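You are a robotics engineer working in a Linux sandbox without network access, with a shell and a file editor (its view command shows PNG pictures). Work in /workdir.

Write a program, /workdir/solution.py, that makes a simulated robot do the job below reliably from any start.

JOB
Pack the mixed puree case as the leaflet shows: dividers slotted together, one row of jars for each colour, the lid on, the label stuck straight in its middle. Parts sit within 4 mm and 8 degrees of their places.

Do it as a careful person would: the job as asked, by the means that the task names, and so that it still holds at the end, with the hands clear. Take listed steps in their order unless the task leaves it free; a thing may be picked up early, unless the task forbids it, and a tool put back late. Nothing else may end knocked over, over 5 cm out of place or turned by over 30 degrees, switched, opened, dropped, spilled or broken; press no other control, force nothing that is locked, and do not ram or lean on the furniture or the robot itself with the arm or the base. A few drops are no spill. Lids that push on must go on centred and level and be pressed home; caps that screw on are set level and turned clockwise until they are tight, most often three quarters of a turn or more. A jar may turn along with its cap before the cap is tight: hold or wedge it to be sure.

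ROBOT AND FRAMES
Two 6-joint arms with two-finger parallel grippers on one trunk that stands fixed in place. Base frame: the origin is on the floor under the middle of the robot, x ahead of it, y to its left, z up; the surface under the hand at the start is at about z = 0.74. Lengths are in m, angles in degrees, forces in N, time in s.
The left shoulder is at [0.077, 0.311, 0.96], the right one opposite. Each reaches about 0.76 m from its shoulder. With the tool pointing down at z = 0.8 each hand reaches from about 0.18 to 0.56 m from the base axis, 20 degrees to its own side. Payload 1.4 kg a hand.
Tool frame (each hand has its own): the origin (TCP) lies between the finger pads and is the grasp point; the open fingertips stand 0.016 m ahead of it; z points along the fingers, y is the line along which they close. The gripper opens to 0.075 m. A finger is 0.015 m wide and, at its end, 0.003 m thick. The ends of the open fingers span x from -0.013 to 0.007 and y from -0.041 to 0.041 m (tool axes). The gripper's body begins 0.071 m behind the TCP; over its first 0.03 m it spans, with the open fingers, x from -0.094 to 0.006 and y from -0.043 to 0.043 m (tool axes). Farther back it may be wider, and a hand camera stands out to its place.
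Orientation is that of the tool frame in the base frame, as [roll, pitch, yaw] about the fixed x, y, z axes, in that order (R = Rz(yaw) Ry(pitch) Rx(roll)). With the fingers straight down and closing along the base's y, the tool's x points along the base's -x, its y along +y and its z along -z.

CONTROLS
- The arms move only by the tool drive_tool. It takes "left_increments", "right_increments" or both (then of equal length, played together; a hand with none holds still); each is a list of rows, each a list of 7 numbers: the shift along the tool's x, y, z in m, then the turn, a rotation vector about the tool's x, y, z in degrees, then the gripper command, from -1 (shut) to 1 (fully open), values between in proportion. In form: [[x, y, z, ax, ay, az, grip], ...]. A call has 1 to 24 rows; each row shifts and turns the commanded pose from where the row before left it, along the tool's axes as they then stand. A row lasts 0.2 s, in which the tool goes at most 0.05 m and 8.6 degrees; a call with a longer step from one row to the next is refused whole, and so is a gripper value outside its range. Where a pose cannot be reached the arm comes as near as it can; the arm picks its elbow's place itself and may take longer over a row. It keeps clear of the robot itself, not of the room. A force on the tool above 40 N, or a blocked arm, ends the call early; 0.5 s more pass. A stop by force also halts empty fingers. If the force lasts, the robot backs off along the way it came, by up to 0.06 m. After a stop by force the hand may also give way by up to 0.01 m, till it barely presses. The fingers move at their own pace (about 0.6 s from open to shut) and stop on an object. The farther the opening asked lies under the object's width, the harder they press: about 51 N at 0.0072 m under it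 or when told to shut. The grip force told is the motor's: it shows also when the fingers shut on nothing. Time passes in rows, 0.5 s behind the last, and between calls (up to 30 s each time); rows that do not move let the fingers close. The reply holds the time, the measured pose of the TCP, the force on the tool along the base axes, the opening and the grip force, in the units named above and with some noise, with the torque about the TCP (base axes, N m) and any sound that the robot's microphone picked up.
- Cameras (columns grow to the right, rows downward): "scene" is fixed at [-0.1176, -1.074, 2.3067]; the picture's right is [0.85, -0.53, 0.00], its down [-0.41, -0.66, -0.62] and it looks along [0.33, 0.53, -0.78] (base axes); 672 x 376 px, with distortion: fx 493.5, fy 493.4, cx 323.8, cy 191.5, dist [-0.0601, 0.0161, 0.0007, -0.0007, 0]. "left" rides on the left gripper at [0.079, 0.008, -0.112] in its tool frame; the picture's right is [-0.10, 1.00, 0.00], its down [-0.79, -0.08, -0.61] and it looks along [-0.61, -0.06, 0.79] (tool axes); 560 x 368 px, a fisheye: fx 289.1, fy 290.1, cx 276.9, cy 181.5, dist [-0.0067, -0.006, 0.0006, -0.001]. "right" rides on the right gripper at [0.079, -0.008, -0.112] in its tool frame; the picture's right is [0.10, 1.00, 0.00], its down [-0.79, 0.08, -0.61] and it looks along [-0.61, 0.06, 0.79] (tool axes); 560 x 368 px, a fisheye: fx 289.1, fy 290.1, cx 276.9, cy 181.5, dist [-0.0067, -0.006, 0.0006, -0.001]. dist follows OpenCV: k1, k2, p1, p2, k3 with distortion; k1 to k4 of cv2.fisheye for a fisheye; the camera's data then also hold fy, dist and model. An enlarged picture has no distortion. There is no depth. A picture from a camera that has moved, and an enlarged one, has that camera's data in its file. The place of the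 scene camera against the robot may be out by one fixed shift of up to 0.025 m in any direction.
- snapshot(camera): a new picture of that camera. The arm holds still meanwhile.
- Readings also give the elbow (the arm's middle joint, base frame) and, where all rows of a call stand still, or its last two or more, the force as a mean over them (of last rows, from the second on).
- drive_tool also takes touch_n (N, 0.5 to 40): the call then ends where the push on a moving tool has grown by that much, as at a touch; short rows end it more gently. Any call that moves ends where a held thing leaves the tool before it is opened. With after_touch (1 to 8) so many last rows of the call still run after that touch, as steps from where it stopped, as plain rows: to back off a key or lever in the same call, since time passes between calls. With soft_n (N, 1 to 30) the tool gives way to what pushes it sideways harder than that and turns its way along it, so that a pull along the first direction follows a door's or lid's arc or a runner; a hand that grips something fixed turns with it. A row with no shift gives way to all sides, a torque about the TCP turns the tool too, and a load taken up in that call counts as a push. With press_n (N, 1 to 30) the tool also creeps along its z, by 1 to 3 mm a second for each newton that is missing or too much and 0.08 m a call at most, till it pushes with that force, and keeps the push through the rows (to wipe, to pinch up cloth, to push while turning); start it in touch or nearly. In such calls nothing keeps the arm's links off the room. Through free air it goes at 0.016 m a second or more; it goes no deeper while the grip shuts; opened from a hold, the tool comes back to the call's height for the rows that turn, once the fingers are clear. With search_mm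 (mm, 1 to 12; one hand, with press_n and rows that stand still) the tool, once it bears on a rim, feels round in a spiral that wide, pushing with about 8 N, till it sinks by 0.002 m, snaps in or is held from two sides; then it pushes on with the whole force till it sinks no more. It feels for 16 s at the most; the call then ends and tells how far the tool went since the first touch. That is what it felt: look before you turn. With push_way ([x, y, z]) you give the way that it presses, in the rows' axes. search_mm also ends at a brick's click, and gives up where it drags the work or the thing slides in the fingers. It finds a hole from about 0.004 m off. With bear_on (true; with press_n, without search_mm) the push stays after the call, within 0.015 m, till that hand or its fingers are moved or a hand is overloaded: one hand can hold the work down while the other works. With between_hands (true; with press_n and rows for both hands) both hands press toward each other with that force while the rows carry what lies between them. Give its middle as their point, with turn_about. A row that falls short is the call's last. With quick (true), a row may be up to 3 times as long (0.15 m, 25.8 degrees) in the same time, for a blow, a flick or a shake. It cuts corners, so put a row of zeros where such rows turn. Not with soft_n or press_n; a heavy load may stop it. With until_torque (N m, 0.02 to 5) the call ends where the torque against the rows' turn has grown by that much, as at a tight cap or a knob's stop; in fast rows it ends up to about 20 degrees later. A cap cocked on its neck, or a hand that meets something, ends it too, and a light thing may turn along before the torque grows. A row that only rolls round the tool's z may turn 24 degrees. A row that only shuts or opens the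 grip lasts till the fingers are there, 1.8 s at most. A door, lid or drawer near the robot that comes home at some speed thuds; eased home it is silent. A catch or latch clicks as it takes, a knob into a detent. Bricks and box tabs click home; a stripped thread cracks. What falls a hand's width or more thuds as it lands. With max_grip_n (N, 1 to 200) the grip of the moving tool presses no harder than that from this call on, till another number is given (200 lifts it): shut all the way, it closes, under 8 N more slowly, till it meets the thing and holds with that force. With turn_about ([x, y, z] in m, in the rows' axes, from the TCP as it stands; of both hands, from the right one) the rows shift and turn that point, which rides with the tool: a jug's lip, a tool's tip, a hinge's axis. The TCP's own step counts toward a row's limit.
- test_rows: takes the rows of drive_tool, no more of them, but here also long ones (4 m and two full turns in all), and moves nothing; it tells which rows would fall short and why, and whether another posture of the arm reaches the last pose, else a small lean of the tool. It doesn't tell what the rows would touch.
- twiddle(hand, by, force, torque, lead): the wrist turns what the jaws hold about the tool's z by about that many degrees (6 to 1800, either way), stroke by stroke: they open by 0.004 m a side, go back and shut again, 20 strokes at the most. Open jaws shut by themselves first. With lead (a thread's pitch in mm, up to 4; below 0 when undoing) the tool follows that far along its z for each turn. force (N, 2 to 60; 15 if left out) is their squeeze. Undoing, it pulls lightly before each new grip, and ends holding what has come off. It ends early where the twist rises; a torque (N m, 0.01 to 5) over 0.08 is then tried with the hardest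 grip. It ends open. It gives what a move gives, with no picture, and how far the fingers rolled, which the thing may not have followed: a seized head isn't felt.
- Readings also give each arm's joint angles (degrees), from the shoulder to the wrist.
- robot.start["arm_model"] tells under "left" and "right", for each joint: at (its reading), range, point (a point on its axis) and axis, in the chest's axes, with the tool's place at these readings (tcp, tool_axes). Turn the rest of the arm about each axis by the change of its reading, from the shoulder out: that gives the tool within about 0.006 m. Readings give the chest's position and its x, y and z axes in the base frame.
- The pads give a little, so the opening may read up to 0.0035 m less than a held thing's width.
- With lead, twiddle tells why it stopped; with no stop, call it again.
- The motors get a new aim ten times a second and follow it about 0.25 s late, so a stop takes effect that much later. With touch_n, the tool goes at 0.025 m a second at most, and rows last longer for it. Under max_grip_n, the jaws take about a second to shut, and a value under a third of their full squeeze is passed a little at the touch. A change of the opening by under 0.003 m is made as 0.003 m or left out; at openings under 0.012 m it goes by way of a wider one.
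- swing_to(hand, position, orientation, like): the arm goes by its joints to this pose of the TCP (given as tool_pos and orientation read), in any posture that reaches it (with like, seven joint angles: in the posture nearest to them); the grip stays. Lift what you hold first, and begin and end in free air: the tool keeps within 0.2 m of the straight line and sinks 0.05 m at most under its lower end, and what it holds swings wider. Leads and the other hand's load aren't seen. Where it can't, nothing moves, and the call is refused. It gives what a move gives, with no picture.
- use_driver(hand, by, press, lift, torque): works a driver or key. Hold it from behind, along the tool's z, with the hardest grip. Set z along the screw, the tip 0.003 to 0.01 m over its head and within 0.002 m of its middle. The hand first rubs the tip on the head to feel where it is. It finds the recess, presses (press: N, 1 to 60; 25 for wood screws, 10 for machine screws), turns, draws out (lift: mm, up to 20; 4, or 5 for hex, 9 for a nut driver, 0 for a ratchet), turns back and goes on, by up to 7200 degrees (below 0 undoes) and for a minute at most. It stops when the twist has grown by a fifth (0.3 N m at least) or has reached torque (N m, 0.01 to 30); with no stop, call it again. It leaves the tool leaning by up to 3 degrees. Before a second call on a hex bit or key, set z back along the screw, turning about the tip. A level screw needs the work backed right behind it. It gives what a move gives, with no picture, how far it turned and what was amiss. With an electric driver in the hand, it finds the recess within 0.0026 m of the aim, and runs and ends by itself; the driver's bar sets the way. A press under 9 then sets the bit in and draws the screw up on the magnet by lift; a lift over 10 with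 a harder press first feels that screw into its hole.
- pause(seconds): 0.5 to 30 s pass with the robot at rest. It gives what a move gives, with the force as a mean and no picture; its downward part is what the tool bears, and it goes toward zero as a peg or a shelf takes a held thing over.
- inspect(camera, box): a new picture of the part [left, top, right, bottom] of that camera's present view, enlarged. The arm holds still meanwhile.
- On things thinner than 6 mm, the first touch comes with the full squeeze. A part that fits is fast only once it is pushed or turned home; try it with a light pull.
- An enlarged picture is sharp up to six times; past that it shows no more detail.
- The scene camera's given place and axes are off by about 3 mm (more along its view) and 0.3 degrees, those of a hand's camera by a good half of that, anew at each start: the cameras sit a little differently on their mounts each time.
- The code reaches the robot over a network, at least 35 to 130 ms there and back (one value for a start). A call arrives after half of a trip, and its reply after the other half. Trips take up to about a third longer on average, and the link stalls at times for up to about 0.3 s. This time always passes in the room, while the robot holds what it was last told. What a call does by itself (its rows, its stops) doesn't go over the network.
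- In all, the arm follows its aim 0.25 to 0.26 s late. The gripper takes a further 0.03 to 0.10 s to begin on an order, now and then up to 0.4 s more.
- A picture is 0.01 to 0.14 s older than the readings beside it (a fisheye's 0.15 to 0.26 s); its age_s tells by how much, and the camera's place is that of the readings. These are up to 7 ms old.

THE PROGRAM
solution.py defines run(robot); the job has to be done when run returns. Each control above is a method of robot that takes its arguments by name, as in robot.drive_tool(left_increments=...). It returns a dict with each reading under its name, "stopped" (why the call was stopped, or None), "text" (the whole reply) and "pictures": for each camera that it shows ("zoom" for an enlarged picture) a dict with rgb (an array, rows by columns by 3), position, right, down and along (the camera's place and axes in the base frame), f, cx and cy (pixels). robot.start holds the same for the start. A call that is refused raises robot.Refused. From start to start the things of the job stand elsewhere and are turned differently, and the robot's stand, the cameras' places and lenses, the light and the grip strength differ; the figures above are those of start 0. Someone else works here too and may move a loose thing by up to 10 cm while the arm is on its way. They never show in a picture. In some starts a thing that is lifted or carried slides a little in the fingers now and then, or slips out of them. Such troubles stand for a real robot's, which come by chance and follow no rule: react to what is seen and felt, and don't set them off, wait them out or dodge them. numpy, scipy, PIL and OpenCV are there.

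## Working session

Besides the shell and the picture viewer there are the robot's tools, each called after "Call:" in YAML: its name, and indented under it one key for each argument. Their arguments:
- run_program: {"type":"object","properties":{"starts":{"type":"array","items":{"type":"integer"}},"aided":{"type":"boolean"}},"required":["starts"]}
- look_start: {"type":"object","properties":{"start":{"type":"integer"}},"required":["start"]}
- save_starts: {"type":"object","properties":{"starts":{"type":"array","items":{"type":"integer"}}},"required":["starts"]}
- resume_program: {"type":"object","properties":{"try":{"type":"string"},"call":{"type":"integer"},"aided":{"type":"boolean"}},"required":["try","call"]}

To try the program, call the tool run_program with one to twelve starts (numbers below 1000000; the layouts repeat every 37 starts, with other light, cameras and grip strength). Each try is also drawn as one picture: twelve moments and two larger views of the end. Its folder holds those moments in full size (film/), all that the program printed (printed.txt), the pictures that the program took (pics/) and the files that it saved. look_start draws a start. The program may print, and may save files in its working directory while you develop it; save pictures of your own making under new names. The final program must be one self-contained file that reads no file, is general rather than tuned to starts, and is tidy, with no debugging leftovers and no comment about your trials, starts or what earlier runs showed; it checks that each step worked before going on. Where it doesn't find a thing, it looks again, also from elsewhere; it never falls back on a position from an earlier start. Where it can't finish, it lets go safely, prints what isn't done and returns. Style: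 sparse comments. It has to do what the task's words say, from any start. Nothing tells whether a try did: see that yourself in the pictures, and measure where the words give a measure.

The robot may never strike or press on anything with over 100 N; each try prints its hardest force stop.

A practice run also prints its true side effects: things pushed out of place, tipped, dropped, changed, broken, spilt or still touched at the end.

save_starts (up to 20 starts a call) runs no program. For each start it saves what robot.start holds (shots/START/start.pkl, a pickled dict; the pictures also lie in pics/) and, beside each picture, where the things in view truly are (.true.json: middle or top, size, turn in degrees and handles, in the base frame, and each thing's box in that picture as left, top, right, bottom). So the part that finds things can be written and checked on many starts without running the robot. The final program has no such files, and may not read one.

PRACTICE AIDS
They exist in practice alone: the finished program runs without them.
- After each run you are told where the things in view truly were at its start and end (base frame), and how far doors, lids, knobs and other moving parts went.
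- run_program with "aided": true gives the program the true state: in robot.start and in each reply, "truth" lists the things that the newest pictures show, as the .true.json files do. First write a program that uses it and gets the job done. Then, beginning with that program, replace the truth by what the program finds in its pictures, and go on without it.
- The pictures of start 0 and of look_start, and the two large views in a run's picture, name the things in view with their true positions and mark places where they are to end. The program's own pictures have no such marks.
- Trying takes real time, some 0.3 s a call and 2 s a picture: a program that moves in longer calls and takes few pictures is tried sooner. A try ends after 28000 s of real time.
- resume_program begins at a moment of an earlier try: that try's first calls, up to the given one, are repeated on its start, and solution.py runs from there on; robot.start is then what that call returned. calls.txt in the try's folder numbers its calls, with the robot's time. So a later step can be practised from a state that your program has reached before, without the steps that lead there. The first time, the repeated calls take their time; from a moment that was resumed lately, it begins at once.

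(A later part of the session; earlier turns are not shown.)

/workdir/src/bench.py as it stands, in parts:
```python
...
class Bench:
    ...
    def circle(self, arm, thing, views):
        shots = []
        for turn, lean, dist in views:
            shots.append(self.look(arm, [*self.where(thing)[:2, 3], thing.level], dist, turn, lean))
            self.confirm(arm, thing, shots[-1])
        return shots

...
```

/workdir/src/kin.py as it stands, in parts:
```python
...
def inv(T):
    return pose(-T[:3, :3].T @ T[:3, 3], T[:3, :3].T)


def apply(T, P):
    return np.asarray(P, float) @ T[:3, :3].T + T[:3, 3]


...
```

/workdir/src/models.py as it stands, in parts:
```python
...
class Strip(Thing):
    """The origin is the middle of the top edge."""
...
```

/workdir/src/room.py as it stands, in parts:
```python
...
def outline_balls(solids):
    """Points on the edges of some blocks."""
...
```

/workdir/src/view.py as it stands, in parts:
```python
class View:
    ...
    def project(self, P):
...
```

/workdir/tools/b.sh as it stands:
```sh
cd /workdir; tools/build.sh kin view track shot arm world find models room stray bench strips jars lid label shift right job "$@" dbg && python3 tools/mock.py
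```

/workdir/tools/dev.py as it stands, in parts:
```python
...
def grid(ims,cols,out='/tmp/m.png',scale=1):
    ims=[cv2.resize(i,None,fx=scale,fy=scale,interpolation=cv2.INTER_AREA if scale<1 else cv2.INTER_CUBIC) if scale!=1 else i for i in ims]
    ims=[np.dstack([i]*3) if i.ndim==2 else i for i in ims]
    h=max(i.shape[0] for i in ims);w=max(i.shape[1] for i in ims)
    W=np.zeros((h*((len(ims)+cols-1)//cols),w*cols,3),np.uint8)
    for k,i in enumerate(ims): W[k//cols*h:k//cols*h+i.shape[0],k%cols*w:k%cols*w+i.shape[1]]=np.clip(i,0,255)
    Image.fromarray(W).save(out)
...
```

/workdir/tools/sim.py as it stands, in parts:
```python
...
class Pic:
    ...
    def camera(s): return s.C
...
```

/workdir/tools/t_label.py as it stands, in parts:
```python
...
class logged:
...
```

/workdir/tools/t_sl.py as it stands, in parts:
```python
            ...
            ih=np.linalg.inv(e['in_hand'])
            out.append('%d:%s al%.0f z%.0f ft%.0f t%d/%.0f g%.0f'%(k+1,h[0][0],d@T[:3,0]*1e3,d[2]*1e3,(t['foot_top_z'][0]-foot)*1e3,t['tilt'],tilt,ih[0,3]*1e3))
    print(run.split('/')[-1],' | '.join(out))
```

View /workdir/runs/069_start31/film.png

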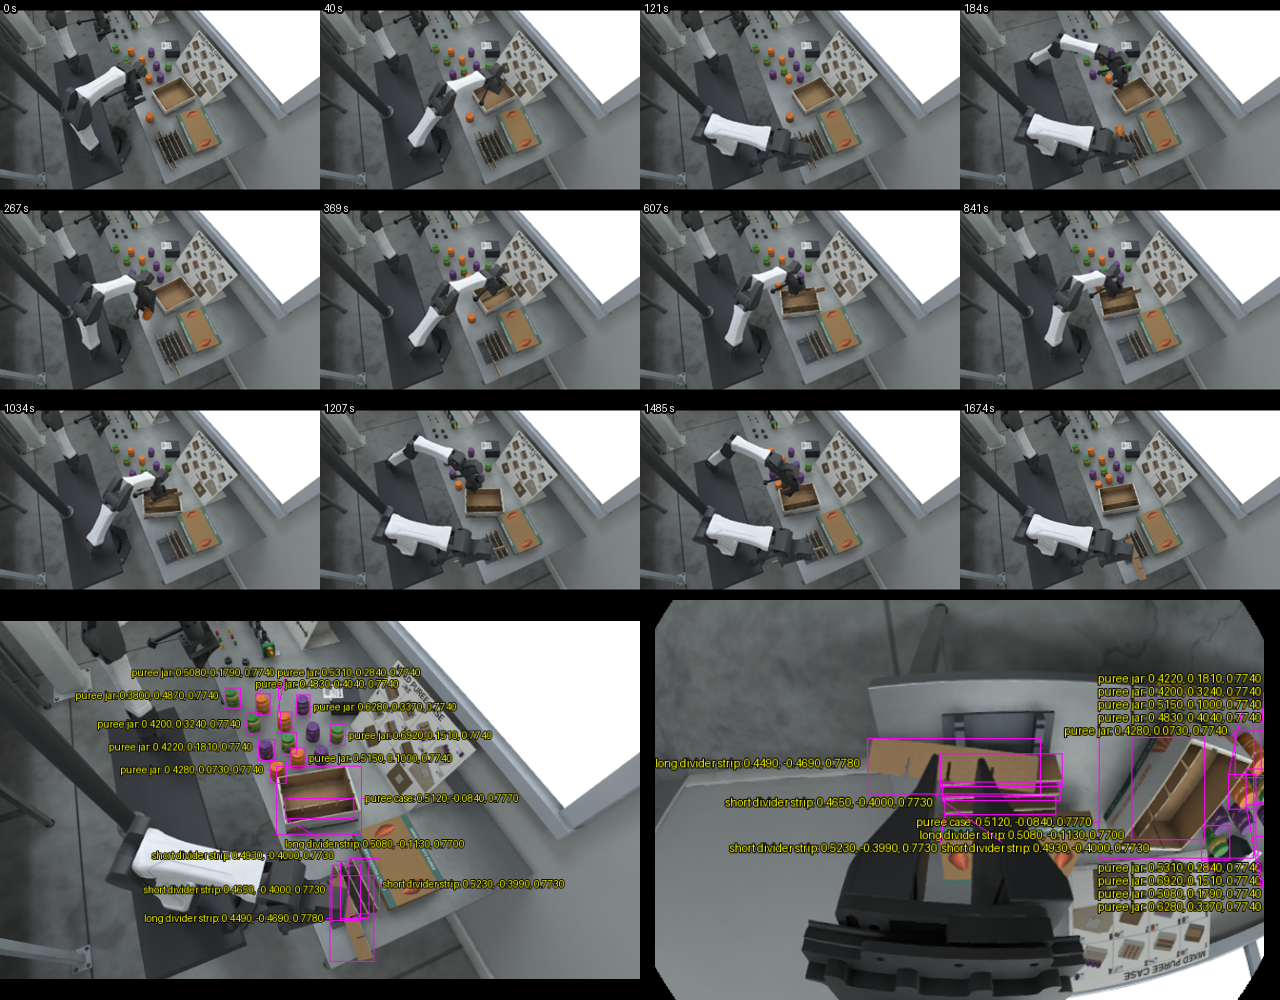

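```bash
cd /workdir; cp solution.py /workdir/final_069.py; cat src/label.py src/strips.py; tools/b.sh x3
```

```text
LABEL_JAWS, FLAP, OVER_LABEL = .024, -.0127, (.24, 0, 12)
PINNED, DRAWN_BACK = D(11), np.array([0, .0025, 0])
ON_FINGER = np.diag([.003, .003, .002, .1, .1, .1]) ** 2
ON_LID = np.diag([.005, .004, .0003, .15, .01, .04]) ** 2


def on_label(side, turn, roll, dip=0., twist=0.):
    """The hand's pose on a near corner of the label; the twist starts the peel."""
    return pose([side * .028, -.025, 0], ry(-side * twist) @ rx(-dip) @ pinch(np.pi / 2 + turn, 0, roll)) @ inv(TIP)


def laying(grip, dip, slope, height=0.):
    """The hand's pose over the label's place, with the flap at a dip and the rest sloping down to the far edge."""
    run = Label.B - FLAP
    return pose([0, Label.B - run * np.cos(slope), height + run * np.sin(slope)], rx(-dip)) @ pose([0, -FLAP, 0]) @ grip


def undrooped(in_hand):
    """The hand's pose on the held label's flap, and the angle by which the rest droops."""
    up = np.array([0, np.sign(in_hand[1, 2]), 0])
    along = in_hand[:3, 0] * [1, 0, 1] / np.hypot(in_hand[0, 0], in_hand[2, 0])
    grip = pose([0, FLAP, 0]) @ inv(pose(apply(in_hand, [0, FLAP, 0]), np.c_[along, np.cross(up, along), up]))
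    return grip, -np.arcsin((grip @ in_hand)[2, 1])


class Labelling(Closing):
    """Peels the label off by a corner and rolls it onto the lid."""

    def label_path(self, place, grip, dip):
        """The hand's poses: high over the lid, far edge down, laid up to the flap, drawn away."""
        poses = [place @ laying(grip, dip, slope, height) for slope, height in ((dip, .022), (dip, 0), (0, .001))]
        return poses + [backed(poses[-1], .03, .008)]

    def label_plans(self, top):
        """The ways to bring the label to a lid that lies at top: cost, pinch, turn on the lid and dip there."""
        arm, W = self.left, self.where(self.label)
        room, lid = self.room(arm, [self.label], True), Room([(top, Lid.solids[0])], [], [])
        trunk = Room([(pose(), solid) for solid in TRUNK], [], [])
        for side, turn, roll in product((-1, 1), D(range(-8, 41, 8)), D([90, -90])):
            grip = side, side * turn, roll
            T = W @ on_label(*grip, D(25), D(9))
            poses = [backed(T, .035), T, raised(T, .05), W @ on_label(*grip, D(25), D(18))]
            if not (self.reaches(arm, poses[3]) and all(self.allows(arm, room, P, LABEL_JAWS, .002) for P in poses[:3])):
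                continue
            for F, dip in product((pose(), HALF_TURN), D([29, 36, 43])):
                path = self.label_path(top @ F, on_label(*grip), dip)
                space = min(arm.solve(P)[1] for P in poses + path)
                if (space > self.margin and self.fits(arm, lid, raised(path[2], .004), .008, .002)
                        and all(self.allows(arm, trunk, P, .012, self.margin / 12) for P in path[2:])):
                    for cost, _ in self.viewpoints(self.right, top[:3, 3], *OVER_LABEL, path[::2]):
                        yield .1 / space + abs(turn - D(8)) + 3 * dip + cost / 5, grip, F, dip
                        break

    def peel(self, W, grip):
        """Lift the pinched corner in small steps; whether the label came along."""
        arm = self.left
        for twist in D([9, 18]):
            for height in (.006, .012, .018, .025, .032, .04):
                T = raised(W @ on_label(*grip, D(25), twist), height)
                arm.line(T, .003)
                LOG('peel', height, arm.miss(T, TIP[:3, 3])[0] * 1e3)
                if arm.miss(T, TIP[:3, 3])[0][2] > .008:
                    break
            else:
                return True
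        return False

    def fetch_label(self):
        arm = self.left
        self.park(self.right)
        arm.fingers(.075)
        self.cal.loosen('label', .004, .03)
        self.circle(arm, self.label, [(-25, 35, .18), (20, 42, .18)])
        plans = list(self.label_plans(self.where(self.lid))) or list(self.tight().label_plans(self.where(self.lid)))
        if not plans:
            raise Trouble('there is no way to take the label to the lid')
        grip, self.label_turn, self.label_dip = self.choose(plans)
        LOG('note', 'label plan', self.where(self.label), grip[0], np.degrees([*grip[1:], self.label_dip]))
        G = raised(on_label(*grip, D(25), D(9)), -.002)
        arm.fingers(LABEL_JAWS)
        self.travel(arm, backed(self.where(self.label) @ G, .045, .03))
        self.cal.loosen('label', .001, .005, .001)
        W = self.last_look(arm, self.label, .62)
        arm.line(backed(W @ G, .03), .008)
        arm.settle(backed(W @ G, .03), .002)
        arm.line(W @ G, .004)
        arm.settle(W @ G, .0015, TIP[:3, 3])
        arm.fingers(0, 50, 4)
        if not self.peel(W, grip):
            arm.line(W @ G, .004)
            arm.fingers(LABEL_JAWS, rows=3)
            arm.line(backed(W @ G, .035), .006)
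            raise Trouble('the label does not come off its feeder')
        arm.held, arm.in_hand = self.label, inv(on_label(*grip))
        self.standing.remove(self.label)
        arm.came = [backed(W @ G, .035), W @ G, raised(W @ G, .06)]
        arm.line(arm.came[-1], .006)

    def sight_label(self, shot, M, spread, pivot, part):
        """Fit the label beyond y = part, likely at M from its place with a spread about a pivot; None if it isn't seen."""
        T, cov = self.cal.expect(shot, 'lid')
        lid = fit_thing(shot, self.lid, T, 4 * cov)
        if not lid or lid['share'] < .5:
            raise Trouble('the lid is not where it was')
        place = lid['T'] @ self.label_turn
        fit = fit_thing(shot, Label(part), place @ M, seen_from(pose(-pivot), spread))
        LOG('sight', lid, fit, *([inv(place) @ fit['T'] @ pose([0, Label.B, 0])] if fit else []))
        return inv(place) @ fit['T'] if fit and fit['share'] > (.72 if part > 0 else .6) else None

    def lay_label(self):
        """Set the far edge down and lower the rest nearly onto the lid, until the label is seen in its place."""
        arm, eye, dip = self.left, self.right, self.label_dip

        def ahead():
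            return self.label_path(self.where(self.lid) @ self.label_turn, inv(arm.in_hand), dip)
        LOG('state', self)
        self.travel(arm, ahead()[0])
        if not self.stand_by(eye, self.lid, (0, 0, 0), OVER_LABEL, lambda: ahead()[::2]):
            raise Trouble('there is nowhere to watch the label from')
        arm.line(ahead()[0], .008)
        place, far = self.where(self.lid) @ self.label_turn, np.array([0, Label.B, 0])
        for height, scale in ((.009, 1), (.004, .3), (0, .3)):
            M = self.sight_label(self.picture(eye), inv(place) @ arm.tool() @ arm.in_hand, scale ** 2 * ON_FINGER,
                                 inv(arm.in_hand)[:3, 3], -Label.B if scale == 1 else FLAP)
            if M is None:
                arm.held = None
                raise Trouble('the label is not seen in the hand')
            arm.in_hand = inv(arm.tool()) @ place @ M
            grip, droop = undrooped(arm.in_hand)
            T = place @ laying(grip, dip, dip + droop, height)
            arm.line(T, .003)
            arm.settle(T, .0007, apply(arm.in_hand, far))
            LOG('hover', np.degrees(droop), arm.miss(T, apply(arm.in_hand, far))[0] @ place[:3, :3] * 1e3)
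        fix = np.zeros(3)
        for k, slope in enumerate([.8 * (dip + droop), .55 * (dip + droop)] + [PINNED] * 10):
            T = place @ pose(fix) @ laying(grip, dip, slope, .001)
            arm.line(T, .002)
            arm.settle(T, .0007, TIP[:3, 3], 4)
            M = self.sight_label(self.picture(eye), pose(far, rx(-slope / 2)) @ pose(-far), ON_LID, far, -FLAP)
            miss = arm.miss(T, TIP[:3, 3])[0] @ place[:3, :3]
            LOG('lay', np.degrees(slope), fix * 1e3, miss * 1e3)
            if M is not None:
                off = (apply(M, far) - rz(yaw_of(M)) @ (far + DRAWN_BACK)) * [1, 1, 0]
                if slope == PINNED and np.linalg.norm(off) < .0004 + .00015 * k and abs(miss[2]) < .0005 * k:
                    break
                fix = np.clip(fix - .8 * (off + miss) * [1, 1, 0], -.007, .007)
        else:
            if self.troubles < 3:
                raise Trouble('the label does not come to its place')
        if miss[2] < -.005:
            raise Trouble('the label does not get down to the lid')
        self.release_label(apply(place, [0, .026, 0]), place @ pose(fix - miss * [1, 1, 0]) @ laying(grip, dip, 0, .001))

    def release_label(self, P, flat):
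        """While the other hand pins the label at P, lay it flat and draw the fingers from under it."""
        arm, pin = self.left, self.right
        arm.held = None
        room = self.room(pin, [self.lid, self.case, *self.packed], coming=[flat])
        ways = [T for _, (T,) in self.touches([pin], [P], .016)]
        T = next((T for margin in (.012, .002) for T in ways if self.allows(pin, room, T, 0, margin)), None)
        LOG('note', 'pin', T)
        if T is not None:
            pin.fingers(0, 20)
            self.travel(pin, raised(T, .03))
            pin.line(raised(T, .008), .008)
            pin.settle(raised(T, .006), .0015, TOE[:3, 3], 3)
            pin.line(raised(T, -.016), .003, 3)
            LOG('pinned', pin.miss(T, TOE[:3, 3])[0] * 1e3)
        arm.line(flat, .002)
        self.let_go(arm, .012)
        arm.line(backed(arm.tool(), .03, .008), .003)
        pin.line(raised(pin.tool(), .03), .004)
        self.park(pin)
        self.withdraw(arm)

    def inspect_label(self):
        """The label's pose from its place; None if it isn't seen there."""
        eye = self.right
        eye.fingers(.075)
        self.park(self.left)
        for turn in (0, 35, -35):
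            shot, = self.circle(eye, self.lid, [(turn, 15, .24)])
            M = self.sight_label(shot, pose(), np.diag([.005, .005, .001, .03, .03, .08]) ** 2, np.zeros(3), -Label.B)
            if M is not None:
                LOG('laid', M)
                return M
        return None

    def find_label(self):
        """A label that isn't on the lid is still on its feeder, or clings to the fingers."""
        arm = self.left
        self.park(self.right)
        if not self.spot(self.label, [self.look(arm, self.where(self.label)[:3, 3], .18, 0, 35)]):
            arm.fingers(0, 50, 4)
            arm.held = self.label

    def stick_label(self):
        if self.label in self.standing:
            self.fetch_label()
        if self.left.held:
            self.lay_label()
        if self.inspect_label() is None:
            self.find_label()
            raise Trouble('the label is not seen on the lid')
        L = self.where(self.lid)
        spots = sorted(product(np.linspace(-.03, .03, 4), repeat=2), key=lambda p: np.hypot(*p))
        self.press(apply(L, [[x, y, 0] for x, y in spots]), .008)
        M = self.inspect_label()
        if M is None or np.linalg.norm((self.where(self.lid) - L)[:3, 3]) > .008:
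            raise Trouble('the label has moved under the pressing')
        self.stuck = True
        shift, turn = np.hypot(*M[:2, 3]), abs(np.degrees(yaw_of(M)))
        if shift > .004 or turn > 8:
            print(f'Not done: the label is stuck {shift * 1000:.0f} mm and {turn:.0f} degrees from its place.')


SIDEWAYS = (0, .0025, -.0025, .005, -.005)
IN_PINCH, TURNED = np.diag([.003, .001, .005, .005, .05, .005]) ** 2, (0, -.1, .1, -.2, .2)


class Dividers(Bench):
    """Takes the strips from their rack and slots them into the case."""

    def seat(self, strip):
        c = self.case
        if strip.long:
            return pose([0, (strip.index - .5) * c.PITCH, c.FLOOR + strip.h])
        return pose([(strip.index - 3) * c.PITCH, 0, c.FLOOR + strip.h], rz(np.pi / 2))

    def strip_seats(self, strip, G):
        """The strip's poses in the case that a hand at G on it can reach, the best first."""
        arm, C = self.right, self.where(self.case)
        seats = [T for T in (self.seat(strip), self.seat(strip) @ HALF_TURN) if self.reaches(arm, C @ T @ G, .09)
                 and self.fits(arm, self.room(arm, [strip], True), C @ T @ G, .012, .003)]
        return sorted(seats, key=lambda T: -arm.solve(raised(C @ T @ G, .05))[1])

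    def plan_strip(self, strip):
        """The hand's poses on a strip that also reach its place, the best first."""
        arm, start = self.right, self.where(strip)
        room = self.room(arm, [strip], alone=True)
        options = [(abs(tilt - 13) / 15 + back / .04, tilt, back) for tilt in range(0, 51, 5)
                   for back in ((.016, .0285, .04, .075) if strip.long else (.005, .057))]
        for (rise, margin), (_, tilt, back) in product(((.085, .06), (.045, .01)), sorted(options)):
            G = pose([-back, 0, -.017], aim(0, D(tilt))) @ inv(TIP)
            if not self.strip_seats(strip, G):
                continue
            grips = [F @ G for F in (pose(), HALF_TURN)
                     if self.reaches(arm, start @ F @ G, rise, margin) and self.fits(arm, room, start @ F @ G, .02, .003)]
            if grips:
                return sorted(grips, key=lambda G: -arm.solve(start @ G)[1])
        return []

    def fetch_strip(self, strip):
        arm = self.right
        arm.fingers(.075)
        self.confirm(arm, self.rack, self.look(arm, self.where(strip)[:3, 3], .2, 0, 28))
        grips = self.plan_strip(strip)
        if not grips:
            raise Trouble(f'the place of the {strip.name} is out of reach')
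        G = grips[0]
        arm.fingers(.02)
        self.travel(arm, raised(self.where(strip) @ G, .04))
        T = self.last_look(arm, self.rack, .35) @ strip.in_rack @ G
        arm.line(T, .008)
        arm.settle(T, .0012)
        if not .001 < arm.fingers(0, 50, 4) < .005:
            arm.fingers(.02)
            raise Trouble(f'the fingers missed the {strip.name}')
        self.take(arm, strip)
        self.rack.strips.remove(strip)
        rise = .075 if self.reaches(arm, T, .08, .01) else .04
        arm.came = [raised(T, .04), T, raised(T, rise)]
        arm.line(raised(arm.tool(), rise), .012)

    def watch_strip(self):
        """The other hand measures from the side how the held strip has turned in the fingers."""
        arm, eye = self.right, self.left
        middle = apply(inv(self.where(self.case)) @ arm.tool(), arm.in_hand[:3, 3])
        ready = self.stand_by(eye, self.case, middle, (.27, 0, 40), lambda: [arm.tool()])
        if ready and self.watch(arm, self.picture(eye), IN_PINCH, TURNED):
            arm.first = self.picture(arm), arm.in_hand
        self.park(eye)

    def slot_strip(self, strip):
        """Dip the near end in, move it to its wall, then level the strip and lower it."""
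        arm, rim = self.right, self.case.H - self.case.FLOOR
        seat = max((self.seat(strip) @ F for F in (pose(), HALF_TURN)),
                   key=lambda T: arm.solve(raised(self.where(self.case) @ T @ inv(arm.in_hand), .05))[1])
        near = np.sign(arm.in_hand[0, 0])
        corner = pose([near * strip.a, 0, -strip.h])

        def goal(height, side=0., out=.0005, lean=0.):
            T = self.where(self.case) @ seat @ corner @ pose([near * out, side, height], ry(near * lean))
            return T @ inv(corner) @ inv(arm.in_hand)

        def dipped(height, side=0., out=-.0015):
            return goal(height, side, out, .014 / (2 * strip.a))
        self.travel(arm, dipped(rim + .016 + .03 * self.reaches(arm, dipped(rim + .016), .03, .01)))
        self.measure_held(self.picture(arm))
        if strip.slid or self.troubles:
            self.watch_strip()
        arm.line(dipped(rim + .016), .008)
        self.line_up(arm)
        point = apply(arm.in_hand, corner[:3, 3])
        side = self.feel_down(arm, dipped, (rim + .008, rim - .002, rim - .005), point, SIDEWAYS, .003)
        arm.through([dipped(rim - .007, side, .0025), goal(rim - .011, side, .002)], .003)
        self.feel_down(arm, goal, (rim - .012, .01, 0), arm.in_hand[:3, 3], SIDEWAYS)
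        self.let_go(arm, .014)
        self.packed[strip] = seat
        self.cal.loosen('case')
        arm.line(raised(arm.tool(), .07), .012)

    def seated(self, strip):
        """Whether the strip is seen standing in its grooves; it is pressed down if not."""
        arm = self.right
        arm.fingers(.075)
        for turn in (0, 40, -40):
            shot = self.look(arm, self.where(self.case)[:3, 3] + [0, 0, .06], .22, turn, 25)
            self.confirm(arm, self.case, shot)
            T = self.where(self.case) @ self.seat(strip)
            if strip.shows_top(shot, T, .0015):
                return True
            if strip.shows_top(shot, raised(T, .008), .006):
                self.press(apply(T, [[x * strip.a, 0, 0] for x in (-.4, .4)]), .003)
        return False

    def find_strip(self, strip):
        """A strip that has left the fingers stands in its rack again, or in its grooves."""
        shot = self.look(self.right, self.where(self.rack)[:3, 3] + [0, 0, .05], .2, 0, 28)
        if strip.shows_top(shot, self.where(self.rack) @ strip.in_rack, .002):
            self.rack.strips.insert(0, strip)
        elif self.seated(strip):
            self.packed[strip] = self.seat(strip)
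        else:
            raise Trouble(f'the {strip.name} is neither in its rack nor in its place')

    def pack_strip(self):
        strip = next(s for s in self.strips if s not in self.packed)
        if strip in self.rack.strips:
            self.fetch_strip(strip)
        if not self.right.held:
            return self.find_strip(strip)
        self.slot_strip(strip)
        if not self.seated(strip):
            del self.packed[strip]
            raise Trouble(f'the {strip.name} is not seen in its place')
ok
```

Call:
run_program:
  starts: [30,31,34,36]
  aided: true

```text
start 30: the program ran to its end; ended at 1543 s after 1004 calls; force stops 0; side effects: none; picture: runs/070_start30/film.png
truly, at the start (base frame, m): puree case middle [0.379, -0.027, 0.777], turned -89.0 degrees; long divider strip middle [0.277, -0.284, 0.772], turned -89.0 degrees; long divider strip middle [0.307, -0.284, 0.772], turned -89.0 degrees; short divider strip middle [0.337, -0.283, 0.773], turned -89.0 degrees; short divider strip middle [0.367, -0.283, 0.773], turned -89.0 degrees; short divider strip middle [0.397, -0.283, 0.773], turned -89.0 degrees; puree jar middle [0.427, 0.417, 0.774], turned 31.0 degrees; puree jar middle [0.42, 0.194, 0.774], turned -62.0 degrees; puree jar middle [0.566, 0.152, 0.774], turned 119.0 degrees; puree jar middle [0.25, 0.231, 0.774], turned 91.0 degrees; puree jar middle [0.348, 0.384, 0.774], turned -89.0 degrees; puree jar middle [0.556, 0.49, 0.774], turned -78.0 degrees; puree jar middle [0.324, 0.152, 0.774], turned 72.0 degrees; puree jar middle [0.549, 0.04, 0.774], turned 157.0 degrees; puree jar middle [0.363, 0.294, 0.774], turned -163.0 degrees; puree jar middle [0.263, 0.324, 0.774], turned -23.0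 degrees
truly, at the end (base frame, m): puree case middle [0.478, -0.033, 0.777], turned -91.0 degrees; case lid middle [0.48, -0.032, 0.804], turned -91.0 degrees; case label middle [0.48, -0.032, 0.818], turned -91.0 degrees; strip holder middle [0.34, -0.283, 0.752], turned -89.0 degrees; nozzle cap middle [0.352, 0.675, 0.749], turned -55.0 degrees; lid rest middle [0.534, -0.345, 0.767], turned -87.0 degrees; nozzle cap middle [0.282, 0.715, 0.749], turned -95.0 degrees; label feeder middle [0.606, 0.356, 0.777], turned -95.0 degrees; nozzle cap middle [0.352, 0.76, 0.749], turned -75.0 degrees; nozzle cap middle [0.282, 0.8, 0.749], turned -115.0 degrees

start 31: the program ran to its end; ended at 1614 s after 1071 calls; force stops 0; side effects: none; picture: runs/070_start31/film.png
truly, at the start (base frame, m): puree case middle [0.616, -0.095, 0.777], turned -172.0 degrees; long divider strip middle [0.402, -0.399, 0.772], turned -89.0 degrees; long divider strip middle [0.432, -0.399, 0.772], turned -89.0 degrees; short divider strip middle [0.462, -0.398, 0.773], turned -89.0 degrees; short divider strip middle [0.492, -0.398, 0.773], turned -89.0 degrees; short divider strip middle [0.522, -0.397, 0.773], turned -89.0 degrees; puree jar middle [0.483, 0.404, 0.774], turned -85.0 degrees; puree jar middle [0.531, 0.284, 0.774], turned -70.0 degrees; puree jar middle [0.411, -0.181, 0.774], turned 144.0 degrees; puree jar middle [0.515, 0.1, 0.774], turned 165.0 degrees; puree jar middle [0.38, 0.487, 0.774], turned -169.0 degrees; puree jar middle [0.692, 0.151, 0.774], turned 170.0 degrees; puree jar middle [0.42, 0.324, 0.774], turned 119.0 degrees; puree jar middle [0.508, 0.179, 0.774], turned 104.0 degrees; puree jar middle [0.628, 0.337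, 0.774], turned 82.0 degrees; puree jar middle [0.422, 0.181, 0.774], turned 156.0 degrees
truly, at the end (base frame, m): puree case middle [0.498, -0.102, 0.777], turned 172.0 degrees; case lid middle [0.5, -0.101, 0.804], turned -8.0 degrees; case label middle [0.499, -0.102, 0.818], turned 173.0 degrees; strip holder middle [0.461, -0.398, 0.752], turned -89.0 degrees; nozzle cap middle [0.432, 0.665, 0.749], turned -95.0 degrees; nozzle cap middle [0.502, 0.625, 0.749], turned -55.0 degrees; nozzle cap middle [0.432, 0.75, 0.749], turned -115.0 degrees; nozzle cap middle [0.502, 0.71, 0.749], turned -75.0 degrees; lid rest middle [0.651, -0.365, 0.767], turned -93.0 degrees

start 34: the program ran to its end; ended at 1477 s after 995 calls; force stops 0; side effects: none; picture: runs/070_start34/film.png
truly, at the start (base frame, m): puree case middle [0.441, 0.003, 0.777], turned 177.0 degrees; long divider strip middle [0.277, -0.296, 0.772], turned -90.0 degrees; long divider strip middle [0.307, -0.296, 0.772], turned -90.0 degrees; short divider strip middle [0.337, -0.296, 0.773], turned -90.0 degrees; short divider strip middle [0.367, -0.296, 0.773], turned -90.0 degrees; short divider strip middle [0.397, -0.296, 0.773], turned -90.0 degrees; puree jar middle [0.605, 0.5, 0.774], turned 133.0 degrees; puree jar middle [0.507, 0.273, 0.774], turned 16.0 degrees; puree jar middle [0.389, 0.29, 0.774], turned 42.0 degrees; puree jar middle [0.645, 0.122, 0.774], turned 164.0 degrees; puree jar middle [0.404, 0.383, 0.774], turned 155.0 degrees; puree jar middle [0.473, 0.154, 0.774], turned -64.0 degrees; puree jar middle [0.475, 0.47, 0.774], turned 108.0 degrees; puree jar middle [0.311, 0.154, 0.774], turned -157.0 degrees; puree jar middle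 [0.591, 0.2, 0.774], turned -95.0 degrees; puree jar middle [0.38, 0.477, 0.774], turned 147.0 degrees
truly, at the end (base frame, m): puree case middle [0.443, 0.0, 0.777], turned 176.0 degrees; case lid middle [0.444, 0.002, 0.804], turned -4.0 degrees; case label middle [0.444, 0.002, 0.818], turned 177.0 degrees; strip holder middle [0.34, -0.296, 0.752], turned -90.0 degrees; nozzle cap middle [0.402, 0.675, 0.749], turned -55.0 degrees; lid rest middle [0.547, -0.371, 0.767], turned -88.0 degrees; nozzle cap middle [0.332, 0.715, 0.749], turned -95.0 degrees; nozzle cap middle [0.402, 0.76, 0.749], turned -75.0 degrees; nozzle cap middle [0.332, 0.8, 0.749], turned -115.0 degrees

start 36: the program ran to its end; ended at 921 s after 591 calls; force stops 0; side effects: long strip is still touched; picture: runs/070_start36/film.png
truly, at the start (base frame, m): puree case middle [0.578, -0.074, 0.777], turned -90.0 degrees; long divider strip middle [0.354, -0.326, 0.772], turned -84.0 degrees; long divider strip middle [0.384, -0.323, 0.772], turned -84.0 degrees; short divider strip middle [0.413, -0.319, 0.773], turned -84.0 degrees; short divider strip middle [0.443, -0.316, 0.773], turned -84.0 degrees; short divider strip middle [0.473, -0.312, 0.773], turned -84.0 degrees; puree jar middle [0.651, 0.408, 0.774], turned -66.0 degrees; puree jar middle [0.58, 0.309, 0.774], turned -178.0 degrees; puree jar middle [0.377, 0.129, 0.774], turned -65.0 degrees; puree jar middle [0.54, 0.098, 0.774], turned 167.0 degrees; puree jar middle [0.482, 0.184, 0.774], turned -91.0 degrees; puree jar middle [0.654, 0.096, 0.774], turned 19.0 degrees; puree jar middle [0.485, 0.306, 0.774], turned 146.0 degrees; puree jar middle [0.403, -0.108, 0.774], turned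 -109.0 degrees; puree jar middle [0.382, 0.464, 0.774], turned -148.0 degrees; puree jar middle [0.387, 0.216, 0.774], turned -51.0 degrees
truly, at the end (base frame, m): puree case middle [0.316, -0.336, 0.778], turned 129.0 degrees; long divider strip middle [0.28, -0.445, 0.958], turned -9.0 degrees; long divider strip middle [0.468, -0.364, 0.772], turned -79.0 degrees; short divider strip middle [0.494, -0.341, 0.773], turned -79.0 degrees; short divider strip middle [0.521, -0.336, 0.773], turned -79.0 degrees; short divider strip middle [0.548, -0.327, 0.773], turned -79.0 degrees; puree jar middle [0.651, 0.408, 0.774], turned -66.0 degrees; puree jar middle [0.58, 0.309, 0.774], turned -178.0 degrees; puree jar middle [0.377, 0.129, 0.774], turned -65.0 degrees; puree jar middle [0.387, 0.326, 0.774], turned -166.0 degrees; puree jar middle [0.482, 0.184, 0.774], turned -91.0 degrees; puree jar middle [0.51, 0.4, 0.774], turned 51.0 degrees; puree jar middle [0.485, 0.306, 0.774], turned 146.0 degrees; puree jar middle [0.403, -0.108, 0.774], turned -109.0 degrees; puree jar middle [0.382, 0.464, 0.774], turned -148.0 degrees; puree jar middle [0.387, 0.216, 0.774], turned -51.0 degrees
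Not done: long strip 1, long strip 2, short strip 1, short strip 2, short strip 3, purple jar 1, purple jar 2, purple jar 3, purple jar 4, green jar 1, green jar 2, green jar 3, green jar 4, orange jar 1, orange jar 2, orange jar 3, orange jar 4, lid, label. Gave up because the case is not to be seen.
```

```bash
cd /workdir; grep -v -E " (spot|check (left|right) (purple|green|orange))" runs/070_start36/log.txt | sed -n 18,150p | cut -c1-170
```

```text
#15/34 check left case n106/106 odd1.3
#18/42 check left label n83/92 odd0.7
#18/43 clear green jar 4 [500. 400. 740.]
#21/53 on cap [-0.6 -0.  -0.1]
#21/54 width 0.0448
#23/58 slide [ 0.   0.  -0.3] 0.8682 0.8701
#24/62 clear orange jar 4 [375. 325. 740.]
#27/70 on cap [0.8 0.1 0.7]
#27/71 width 0.0448
#29/75 slide [0. 0. 0.] 0.8526 0.8526
#31/82 check right case n105/105 odd1.4
#31/82 note slide right (0.5704 -0.0760 0.7400|[ 0.   0.  89.8]) (0.5414 -0.0456 0.7400|[ 0.   0.  81.7]) (0.0789 0.0860 0.0736|[180.  40. 180.])
#32/85 check right case n57/57 odd1.5
#32/90 slid 0.0033 [-0.3 -1.2 -0. ] [0. 0. 0.]
#33/96 check right case n106/106 odd0.3
#34/98 check right case n95/95 odd2.3
#35/102 check right rack n170/172 odd1.3
#36/105 check right rack n187/198 odd1.8
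#38/112 slide [ 1.8 -0.7  5.2] -0.01762 0.5544
#38/112 held long strip 1 n4/8 odd0.8
#38/113 outlook 0.8319 0.7208
#39/115 check left case n78/88 odd0.7
#40/116 watch long strip 1 n20/42 odd0.7
#41/119 slide [ 0.4 -0.5  4.1] -0.05631 0.5877
#41/119 held long strip 1 n5/8 odd0.8
#41/119 check right case n98/98 odd1.8
#41/121 sink 73.2 [0.1 0.4 2.8]
#41/122 sink 70.4 [ 0.3 -0.3  2.6]
#41/123 sink 68.5 [ 1.5 -1.1  1.5]
#41/124 sink 66.4 [1.2 0.2 2.1]
#41/127 sink 64.6 [-2.7 -1.1 -4.6]
#41/128 sink 64.1 [-3.3 -0.5 -5.5]
#41/129 sink 63.9 [-3.6 -0.6 -5.9]
#41/130 sink 62.3 [-3.3 -0.3 -4.3]
#41/131 sink 61.6 [-3.6 -0.1 -5.4]
#41/132 sink 61.3 [-3.7 -0.1 -5.7]
#41/133 sink 61.4 [-2.6  0.1 -6.1]
#41/133 note caught long strip 1 0.06145 0
#41/138 sink 64.4 [-0.3  0.6  0. ]
#41/139 sink 60.9 [-0.4  0.5 -0.5]
#41/140 sink 60.7 [ 0.3  0.3 -4.3]
#41/141 sink 61.2 [ 0.2  0.8 -6.5]
#41/142 sink 61.6 [ 0.3  0.8 -6.4]
#41/142 note caught long strip 1 0.0616 2.5
#41/147 sink 64.4 [1.5 0.6 0.2]
#41/148 sink 63.3 [1.5 0.5 1.1]
#41/149 sink 60.9 [1.8 0.6 2.4]
#41/150 sink 61.6 [ 0.8  0.3 -2.3]
#41/151 sink 58.4 [ 0.4 -0.7 -2.7]
#41/152 sink 57.3 [-0.  -0.3 -4.9]
#41/153 sink 55.2 [ 0.1 -0.3 -3.9]
#41/154 sink 53.6 [-0.3 -1.2 -4.4]
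#41/155 sink 52.1 [ 0.4 -1.  -4.5]
#41/156 sink 52.9 [-0.1 -1.  -6.7]
#41/157 sink 51.5 [-0.1 -1.  -4.6]
#41/158 sink 51.2 [ 0.1 -0.9 -5.7]
#41/159 sink 51.2 [ 0.5 -0.7 -6.1]
#41/160 sink 51.3 [ 0.4 -0.7 -6.1]
#41/160 note caught long strip 1 0.05134 -2.5
#41/166 sink 53.6 [2.7 1.  4.7]
#41/167 sink 53.3 [1.6 0.6 0.3]
#41/168 sink 52.9 [ 0.7  0.5 -3.3]
#41/169 sink 51.4 [-0.2  0.1 -4.5]
#41/170 sink 51.1 [-0.5 -0.  -5.7]
#41/171 sink 51.1 [-0.8 -0.2 -6. ]
#41/172 sink 50.6 [-0.6 -0.3 -5.5]
#41/172 note caught long strip 1 0.05062 5
#41/178 sink 52.5 [-0.1  0.   0.7]
#41/179 sink 51.3 [-4.9 -0.9 -2.1]
#41/180 sink 53.3 [-5.5 -1.1 -4.1]
#41/181 sink 52.1 [-4.5 -0.8 -4.8]
#41/182 sink 52.1 [-4.1 -0.6 -6. ]
#41/183 sink 49.6 [-3.6 -0.4 -3.5]
#41/184 sink 50.1 [-4.1 -0.9 -6.5]
#41/185 sink 47.5 [-3.4 -1.1 -3.5]
#41/186 sink 44.2 [-2.7 -2.3 -2.6]
#41/187 sink 45.3 [-3.  -2.1 -3.7]
#41/188 sink 41.4 [-3.1 -2.  -2.2]
#41/189 sink 39.0 [-4.  -2.3  0.2]
#41/190 sink 38.1 [-2.5 -1.8  0.9]
#41/191 sink 39.3 [-3.2 -2.1 -4.2]
#41/192 sink 36.9 [-3.2 -1.5 -3.7]
#41/193 sink 38.9 [-4.1 -1.8 -8. ]
#41/194 sink 38.7 [-3.5 -1.6 -5.9]
#41/195 sink 36.7 [-3.4 -1.6 -3.9]
#41/196 sink 36.6 [-3.2 -1.3 -5.9]
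#41/197 sink 36.5 [-2.8 -2.1 -5.9]
#41/198 sink 38.3 [-3.8 -1.8 -7.8]
#41/198 note caught long strip 1 0.03829 -5
#41/199 note trouble the long strip 1 is caught on its way
#41/199 state 19
#42/200 slide [-2.  -0.7 14.8] -0.01302 0.1596
#42/200 held long strip 1 n0/0 odd0.0
#43/206 check left case n117/117 odd3.8
#43/206 check left case n117/117 odd2.4
#44/208 check left case n118/118 odd1.2
#45/211 slide [ 1.6 -0.6 18.2] -0.005615 0.2989
#45/211 held long strip 1 n0/0 odd0.0
#45/212 outlook 0.8319 0.6902
#46/214 check left case n34/36 odd0.6
#47/215 watch long strip 1 n14/37 odd1.9
#48/218 slide [ 1.2 -0.7 17.9] -0.04742 0.2637
#48/218 held long strip 1 n0/0 odd0.0
#48/218 check right case n100/100 odd1.7
#48/220 sink 65.4 [0.6 0.5 4.7]
#48/223 sink 50.2 [2.  0.7 4.8]
#48/224 sink 46.5 [0.2 2.  3.7]
#48/225 sink 43.3 [1.2 0.3 3.2]
#48/226 sink 40.8 [ 0.4 -0.5  1.7]
#48/227 sink 39.3 [ 0.5 -0.3 -0.9]
#48/228 sink 39.2 [ 0.3 -0.3 -4.7]
#48/229 sink 39.3 [ 0.2 -0.4 -6. ]
#48/230 sink 39.2 [-0.2 -0.5 -6. ]
#48/230 note caught long strip 1 0.03924 0
#48/236 sink 41.6 [-1.9  0.1  2.5]
#48/237 sink 40.4 [-1.5 -0.3  1.2]
#48/238 sink 40.8 [-1.1 -0.2 -0.4]
#48/239 sink 38.2 [-1.  -0.3 -1.8]
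#48/240 sink 37.8 [-1.8 -0.4 -5.3]
#48/241 sink 37.6 [-2.1 -0.6 -5.8]
#48/242 sink 37.8 [-2.  -0.8 -6.2]
#48/242 note caught long strip 1 0.03779 2.5
#48/248 sink 41.6 [ 0.1 -0.1 -0.8]
#48/249 sink 39.5 [-1.   0.5 -2.7]
#48/250 sink 37.5 [-0.4 -0.7 -4. ]
#48/251 sink 37.1 [-0.4 -0.7 -5.6]
#48/252 sink 37.4 [-0.8 -0.4 -6.3]
#48/253 sink 36.8 [-0.8 -0.4 -5.3]
#48/253 note caught long strip 1 0.03679 -2.5
#48/259 sink 41.2 [-1.  -0.5 -1.4]
#48/260 sink 39.8 [-0.8 -0.4 -4. ]
#48/261 sink 39.3 [-1.5 -0.3 -5.4]
#48/262 sink 38.6 [-2.4 -0.9 -5.4]
```

View /workdir/runs/070_start36/film.png

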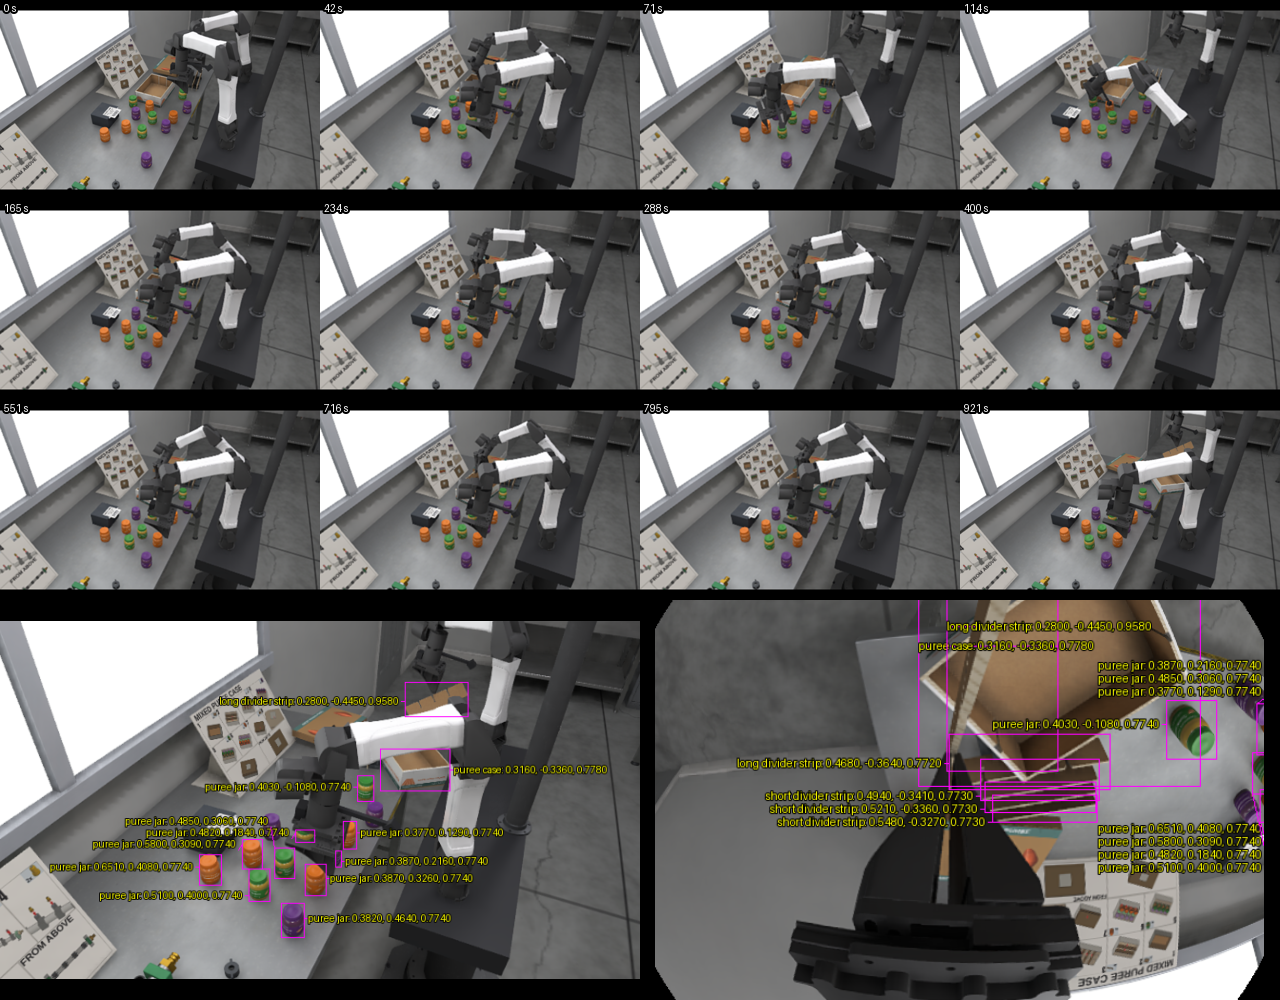

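```bash
cd /workdir/tools; cat ../src/track.py; cat > t_strip.py <<'E'
from t_label import *
run=sys.argv[1];S=logged(run);ims=[]
for k in sys.argv[2:]:
    s=S[int(k)-1];im=np.array(s.e['pic']['rgb']).copy()
    for h,(n,T) in s.e['held'].items():
        if 'strip' not in n: continue
        st=Strip(0 if 'long' in n else 2)
        P=outline_balls(st.solids)[:,:3];Q=apply(inv(s.camera())@T,P);uv=s.project(Q[Q[:,2]>.01])
        for u in uv:
            if np.isfinite(u).all() and abs(u).max()<2000: cv2.circle(im,tuple(int(v) for v in u),1,(255,0,0),-1)
        c=apply(T,[0,0,-st.h/2]);tr=[t for t in s.e['truth'] or [] if 'strip' in t['name'] and 'holder' not in t['name']]
        t=min(tr,key=lambda t:np.linalg.norm(t['centre']-c),default=None)
        print(k,s.hand,'model',np.round(c*1e3),'pitch %.1f yaw %.1f'%(np.degrees(np.arcsin(T[2,0])),np.degrees(np.arctan2(T[1,0],T[0,0]))),'true',t and (np.array(t['centre'])*1e3,t['yaw'],t['tilt'],t['foot_top_z']))
    cv2.putText(im,k,(5,25),0,.9,(255,255,0),2);ims.append(im)
grid(ims,3)
E
python t_strip.py 070_start36 37 38 39 40 41 42 45 47 48
```

```text
def sample(img, uv):
    uv = np.asarray(uv, np.float32)
    flat = uv.reshape(-1, 2)
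    pad = -len(flat) % 512
    flat = np.concatenate([flat, np.zeros((pad, 2), np.float32)]).reshape(-1, 512, 2)
    out = cv2.remap(img, flat, None, cv2.INTER_LINEAR, borderMode=cv2.BORDER_REPLICATE)
    out = out.reshape(-1, *img.shape[2:])
    return out[:len(out) - pad].reshape(*uv.shape[:-1], *img.shape[2:])


def edge(a, b, side, channel=0, width=0., step=.005):
    """Samples on a line: point, tangent, the way to the brighter side, channel, ridge width."""
    a, b = np.asarray(a, float), np.asarray(b, float)
    n = max(2, int(np.linalg.norm(b - a) / step))
    P = a + (b - a) * ((np.arange(n) + .5) / n)[:, None]
    rest = np.r_[(b - a) / np.linalg.norm(b - a), side, channel, width]
    return np.c_[P, np.tile(rest, (n, 1))]


def nudge(T, d):
    """Shift and turn a pose in its own frame."""
    return T @ pose(d[:3], rotmat(d[3:]))


def profiles(view, T, E, maps, free, reach):
    """Edge strength across each visible sample, and how a change of pose moves the sample."""
    P = E[:, :3]
    uv = view.project(apply(T, P))
    along = view.project(apply(T, P + 1e-4 * E[:, 3:6])) - uv
    across = view.project(apply(T, P + 1e-4 * E[:, 6:9])) - uv
    along /= np.linalg.norm(along, axis=1, keepdims=True) + 1e-12
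    normal = np.c_[-along[:, 1], along[:, 0]]
    scale = (normal * across).sum(1)
    normal *= np.where(scale < 0, -1, 1)[:, None]
    seen = (uv > 2).all(1) & (uv < [view.w - 3, view.h - 3]).all(1) & (sample(free, uv) > .99)
    seen &= apply(T, P)[:, 2] > .01
    E, P, uv, along, normal, scale = E[seen], P[seen], uv[seen], along[seen], normal[seen], abs(scale[seen])
    if len(E) < 4:
        return None
    offs = np.arange(-reach, reach + .1, .5)
    grid = uv[:, None] + offs[None, :, None] * normal[:, None]
    half = np.maximum(E[:, 10] * scale * 5e3, np.where(E[:, 10] > 0, .9, 0))[:, None, None] * normal[:, None]
    score = np.zeros(grid.shape[:2])
    for c, img in enumerate(maps):
        m = E[:, 9] == c
        if not m.any():
            continue
        n, t = normal[m, None], 1.5 * along[m, None]

        def rise(g):
            return sum(sample(img, g + n + k * t) - sample(img, g - n + k * t) for k in (-1, 0, 1)) / 3
        up, down = rise(grid[m] - half[m]), -rise(grid[m] + half[m])
        ridge = np.sqrt(np.maximum(up, 0) * np.maximum(down, 0))
        score[m] = np.where(E[m, 10:] > 0, ridge, up)
    score *= sample(free, grid) > .99
    J = np.stack([((view.project(apply(nudge(T, d), P)) - uv) * normal).sum(1) for d in np.eye(6) * 1e-5], 1) / 1e-5
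    return np.maximum(score, 0), J


def track(view, T, E, maps, free, cov, strong=.25, noise=1., slack=1.):
    """Fit a model's pose in the camera to the picture's edges, given its likely pose and spread."""
    rng = np.random.default_rng(0)
    L = np.linalg.cholesky(cov + 1e-12 * np.eye(6))
    got = profiles(view, T, E, maps, free, 1)
    if got is None:
        return None
    spread = np.percentile(np.linalg.norm(got[1] @ L, axis=1), 80)
    reach = int(np.clip(3 * spread, 4, 40))
    z = np.zeros(6)
    if reach > 4:
        score, J = profiles(view, T, E, maps, free, reach)
        score = np.minimum(score / strong, 1.5).astype(np.float32)
        pick = slice(None, None, max(1, len(J) // 120))
        score, A = score[pick], 2 * (J @ L)[pick]
        Z = rng.normal(size=(2500, 6)) * 1.3
        for blur in (reach / 8, reach / 12, reach / 18, 1., .7, .5):
            blur = max(blur, .5)
            soft = cv2.dilate(score, np.ones((1, 2 * int(blur * 1.5) + 1), np.uint8))
            soft = np.pad(cv2.GaussianBlur(soft, (0, 1), 2 * blur), ((0, 0), (1, 1)))
            at = np.clip(np.rint(Z @ A.T).astype(int) + 2 * reach + 1, 0, 4 * reach + 2)
            value = soft[np.arange(len(A)), at].mean(1) - .004 * (Z ** 2).sum(1)
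            best = Z[np.argsort(-value)[:50]]
            z = best[0]
            stir = np.linalg.cholesky(np.linalg.inv(A.T @ A / len(A) / (2 * blur) ** 2 * 6 + 4 * np.eye(6)))
            Z = np.r_[best, best[rng.integers(50, size=1500)] + rng.normal(size=(1500, 6)) @ stir.T]
    d = L @ z
    for reach, tol in ((4, 1.5), (3, 1.), (2, .7), (2, .7)):
        got = profiles(view, nudge(T, d), E, maps, free, reach + 1)
        if got is None:
            return None
        score, J = got
        offs = np.arange(-reach - 1, reach + 1.1, .5)
        k = np.argmax((score * np.exp(-.5 * (offs / (1.5 * reach)) ** 2))[:, 1:-1], 1) + 1
        i = np.arange(len(k))
        for _ in range(2):
            k = np.clip(k + (score[i, k + 1] > score[i, k]) - 1 * (score[i, k - 1] > score[i, k]), 1, len(offs) - 2)
        a, b, c = score[i, k - 1], score[i, k], score[i, k + 1]
        miss = offs[k] + np.clip(.25 * (a - c) / np.minimum(a - 2 * b + c, -1e-9), -.5, .5)
        clear = np.clip(b / strong * 2 - .6, 0, 1) * (b >= np.maximum(a, c))
        A, z0 = J @ L, np.linalg.solve(L, d)
        dz = np.zeros(6)
        for _ in range(5):
            w = clear / (1 + ((miss - A @ dz) / tol / slack) ** 2) ** 2 / noise ** 2
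            H = A.T @ (w[:, None] * A) + np.eye(6)
            dz = np.linalg.solve(H, A.T @ (w * miss) - z0)
        d = L @ (z0 + dz)
    miss = miss - A @ dz
    good = (clear > .5) & (abs(miss) < slack)
    info = J.T @ (w[:, None] * J)
    return {'T': nudge(T, d), 'info': info, 'pull': np.linalg.solve(info + 1e-3 * np.eye(6), J.T @ (w * miss)),
            'share': good.mean(), 'count': int(good.sum()), 'odd': np.linalg.norm(z0 + dz)}
38 right model [572. -48. 894.] pitch 3.4 yaw 81.7 true (array([578., -49., 889.]), 81.0, 1, [0.863, 0.915])
39 left model [571. -48. 893.] pitch 3.3 yaw 81.6 true (array([577., -48., 889.]), 81.0, 1, [0.863, 0.915])
40 left model [571. -48. 893.] pitch 3.3 yaw 81.6 true (array([577., -48., 889.]), 81.0, 1, [0.863, 0.915])
41 right model [567. -50. 855.] pitch 2.9 yaw 81.5 true (array([574., -50., 850.]), 81.0, 2, [0.824, 0.877])
42 right model [580. -50. 807.] pitch 0.6 yaw 81.7 true (array([587., -54., 803.]), 81.0, 19, [0.743, 0.862])
45 right model [571. -69. 876.] pitch 2.6 yaw 78.9 true (array([577., -73., 869.]), 79.0, 16, [0.814, 0.924])
47 left model [572. -69. 877.] pitch 2.6 yaw 78.9 true (array([577., -73., 869.]), 79.0, 16, [0.814, 0.924])
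48 right model [571. -73. 847.] pitch 2.5 yaw 78.2 true (array([577., -78., 840.]), 78.0, 16, [0.785, 0.895])
```

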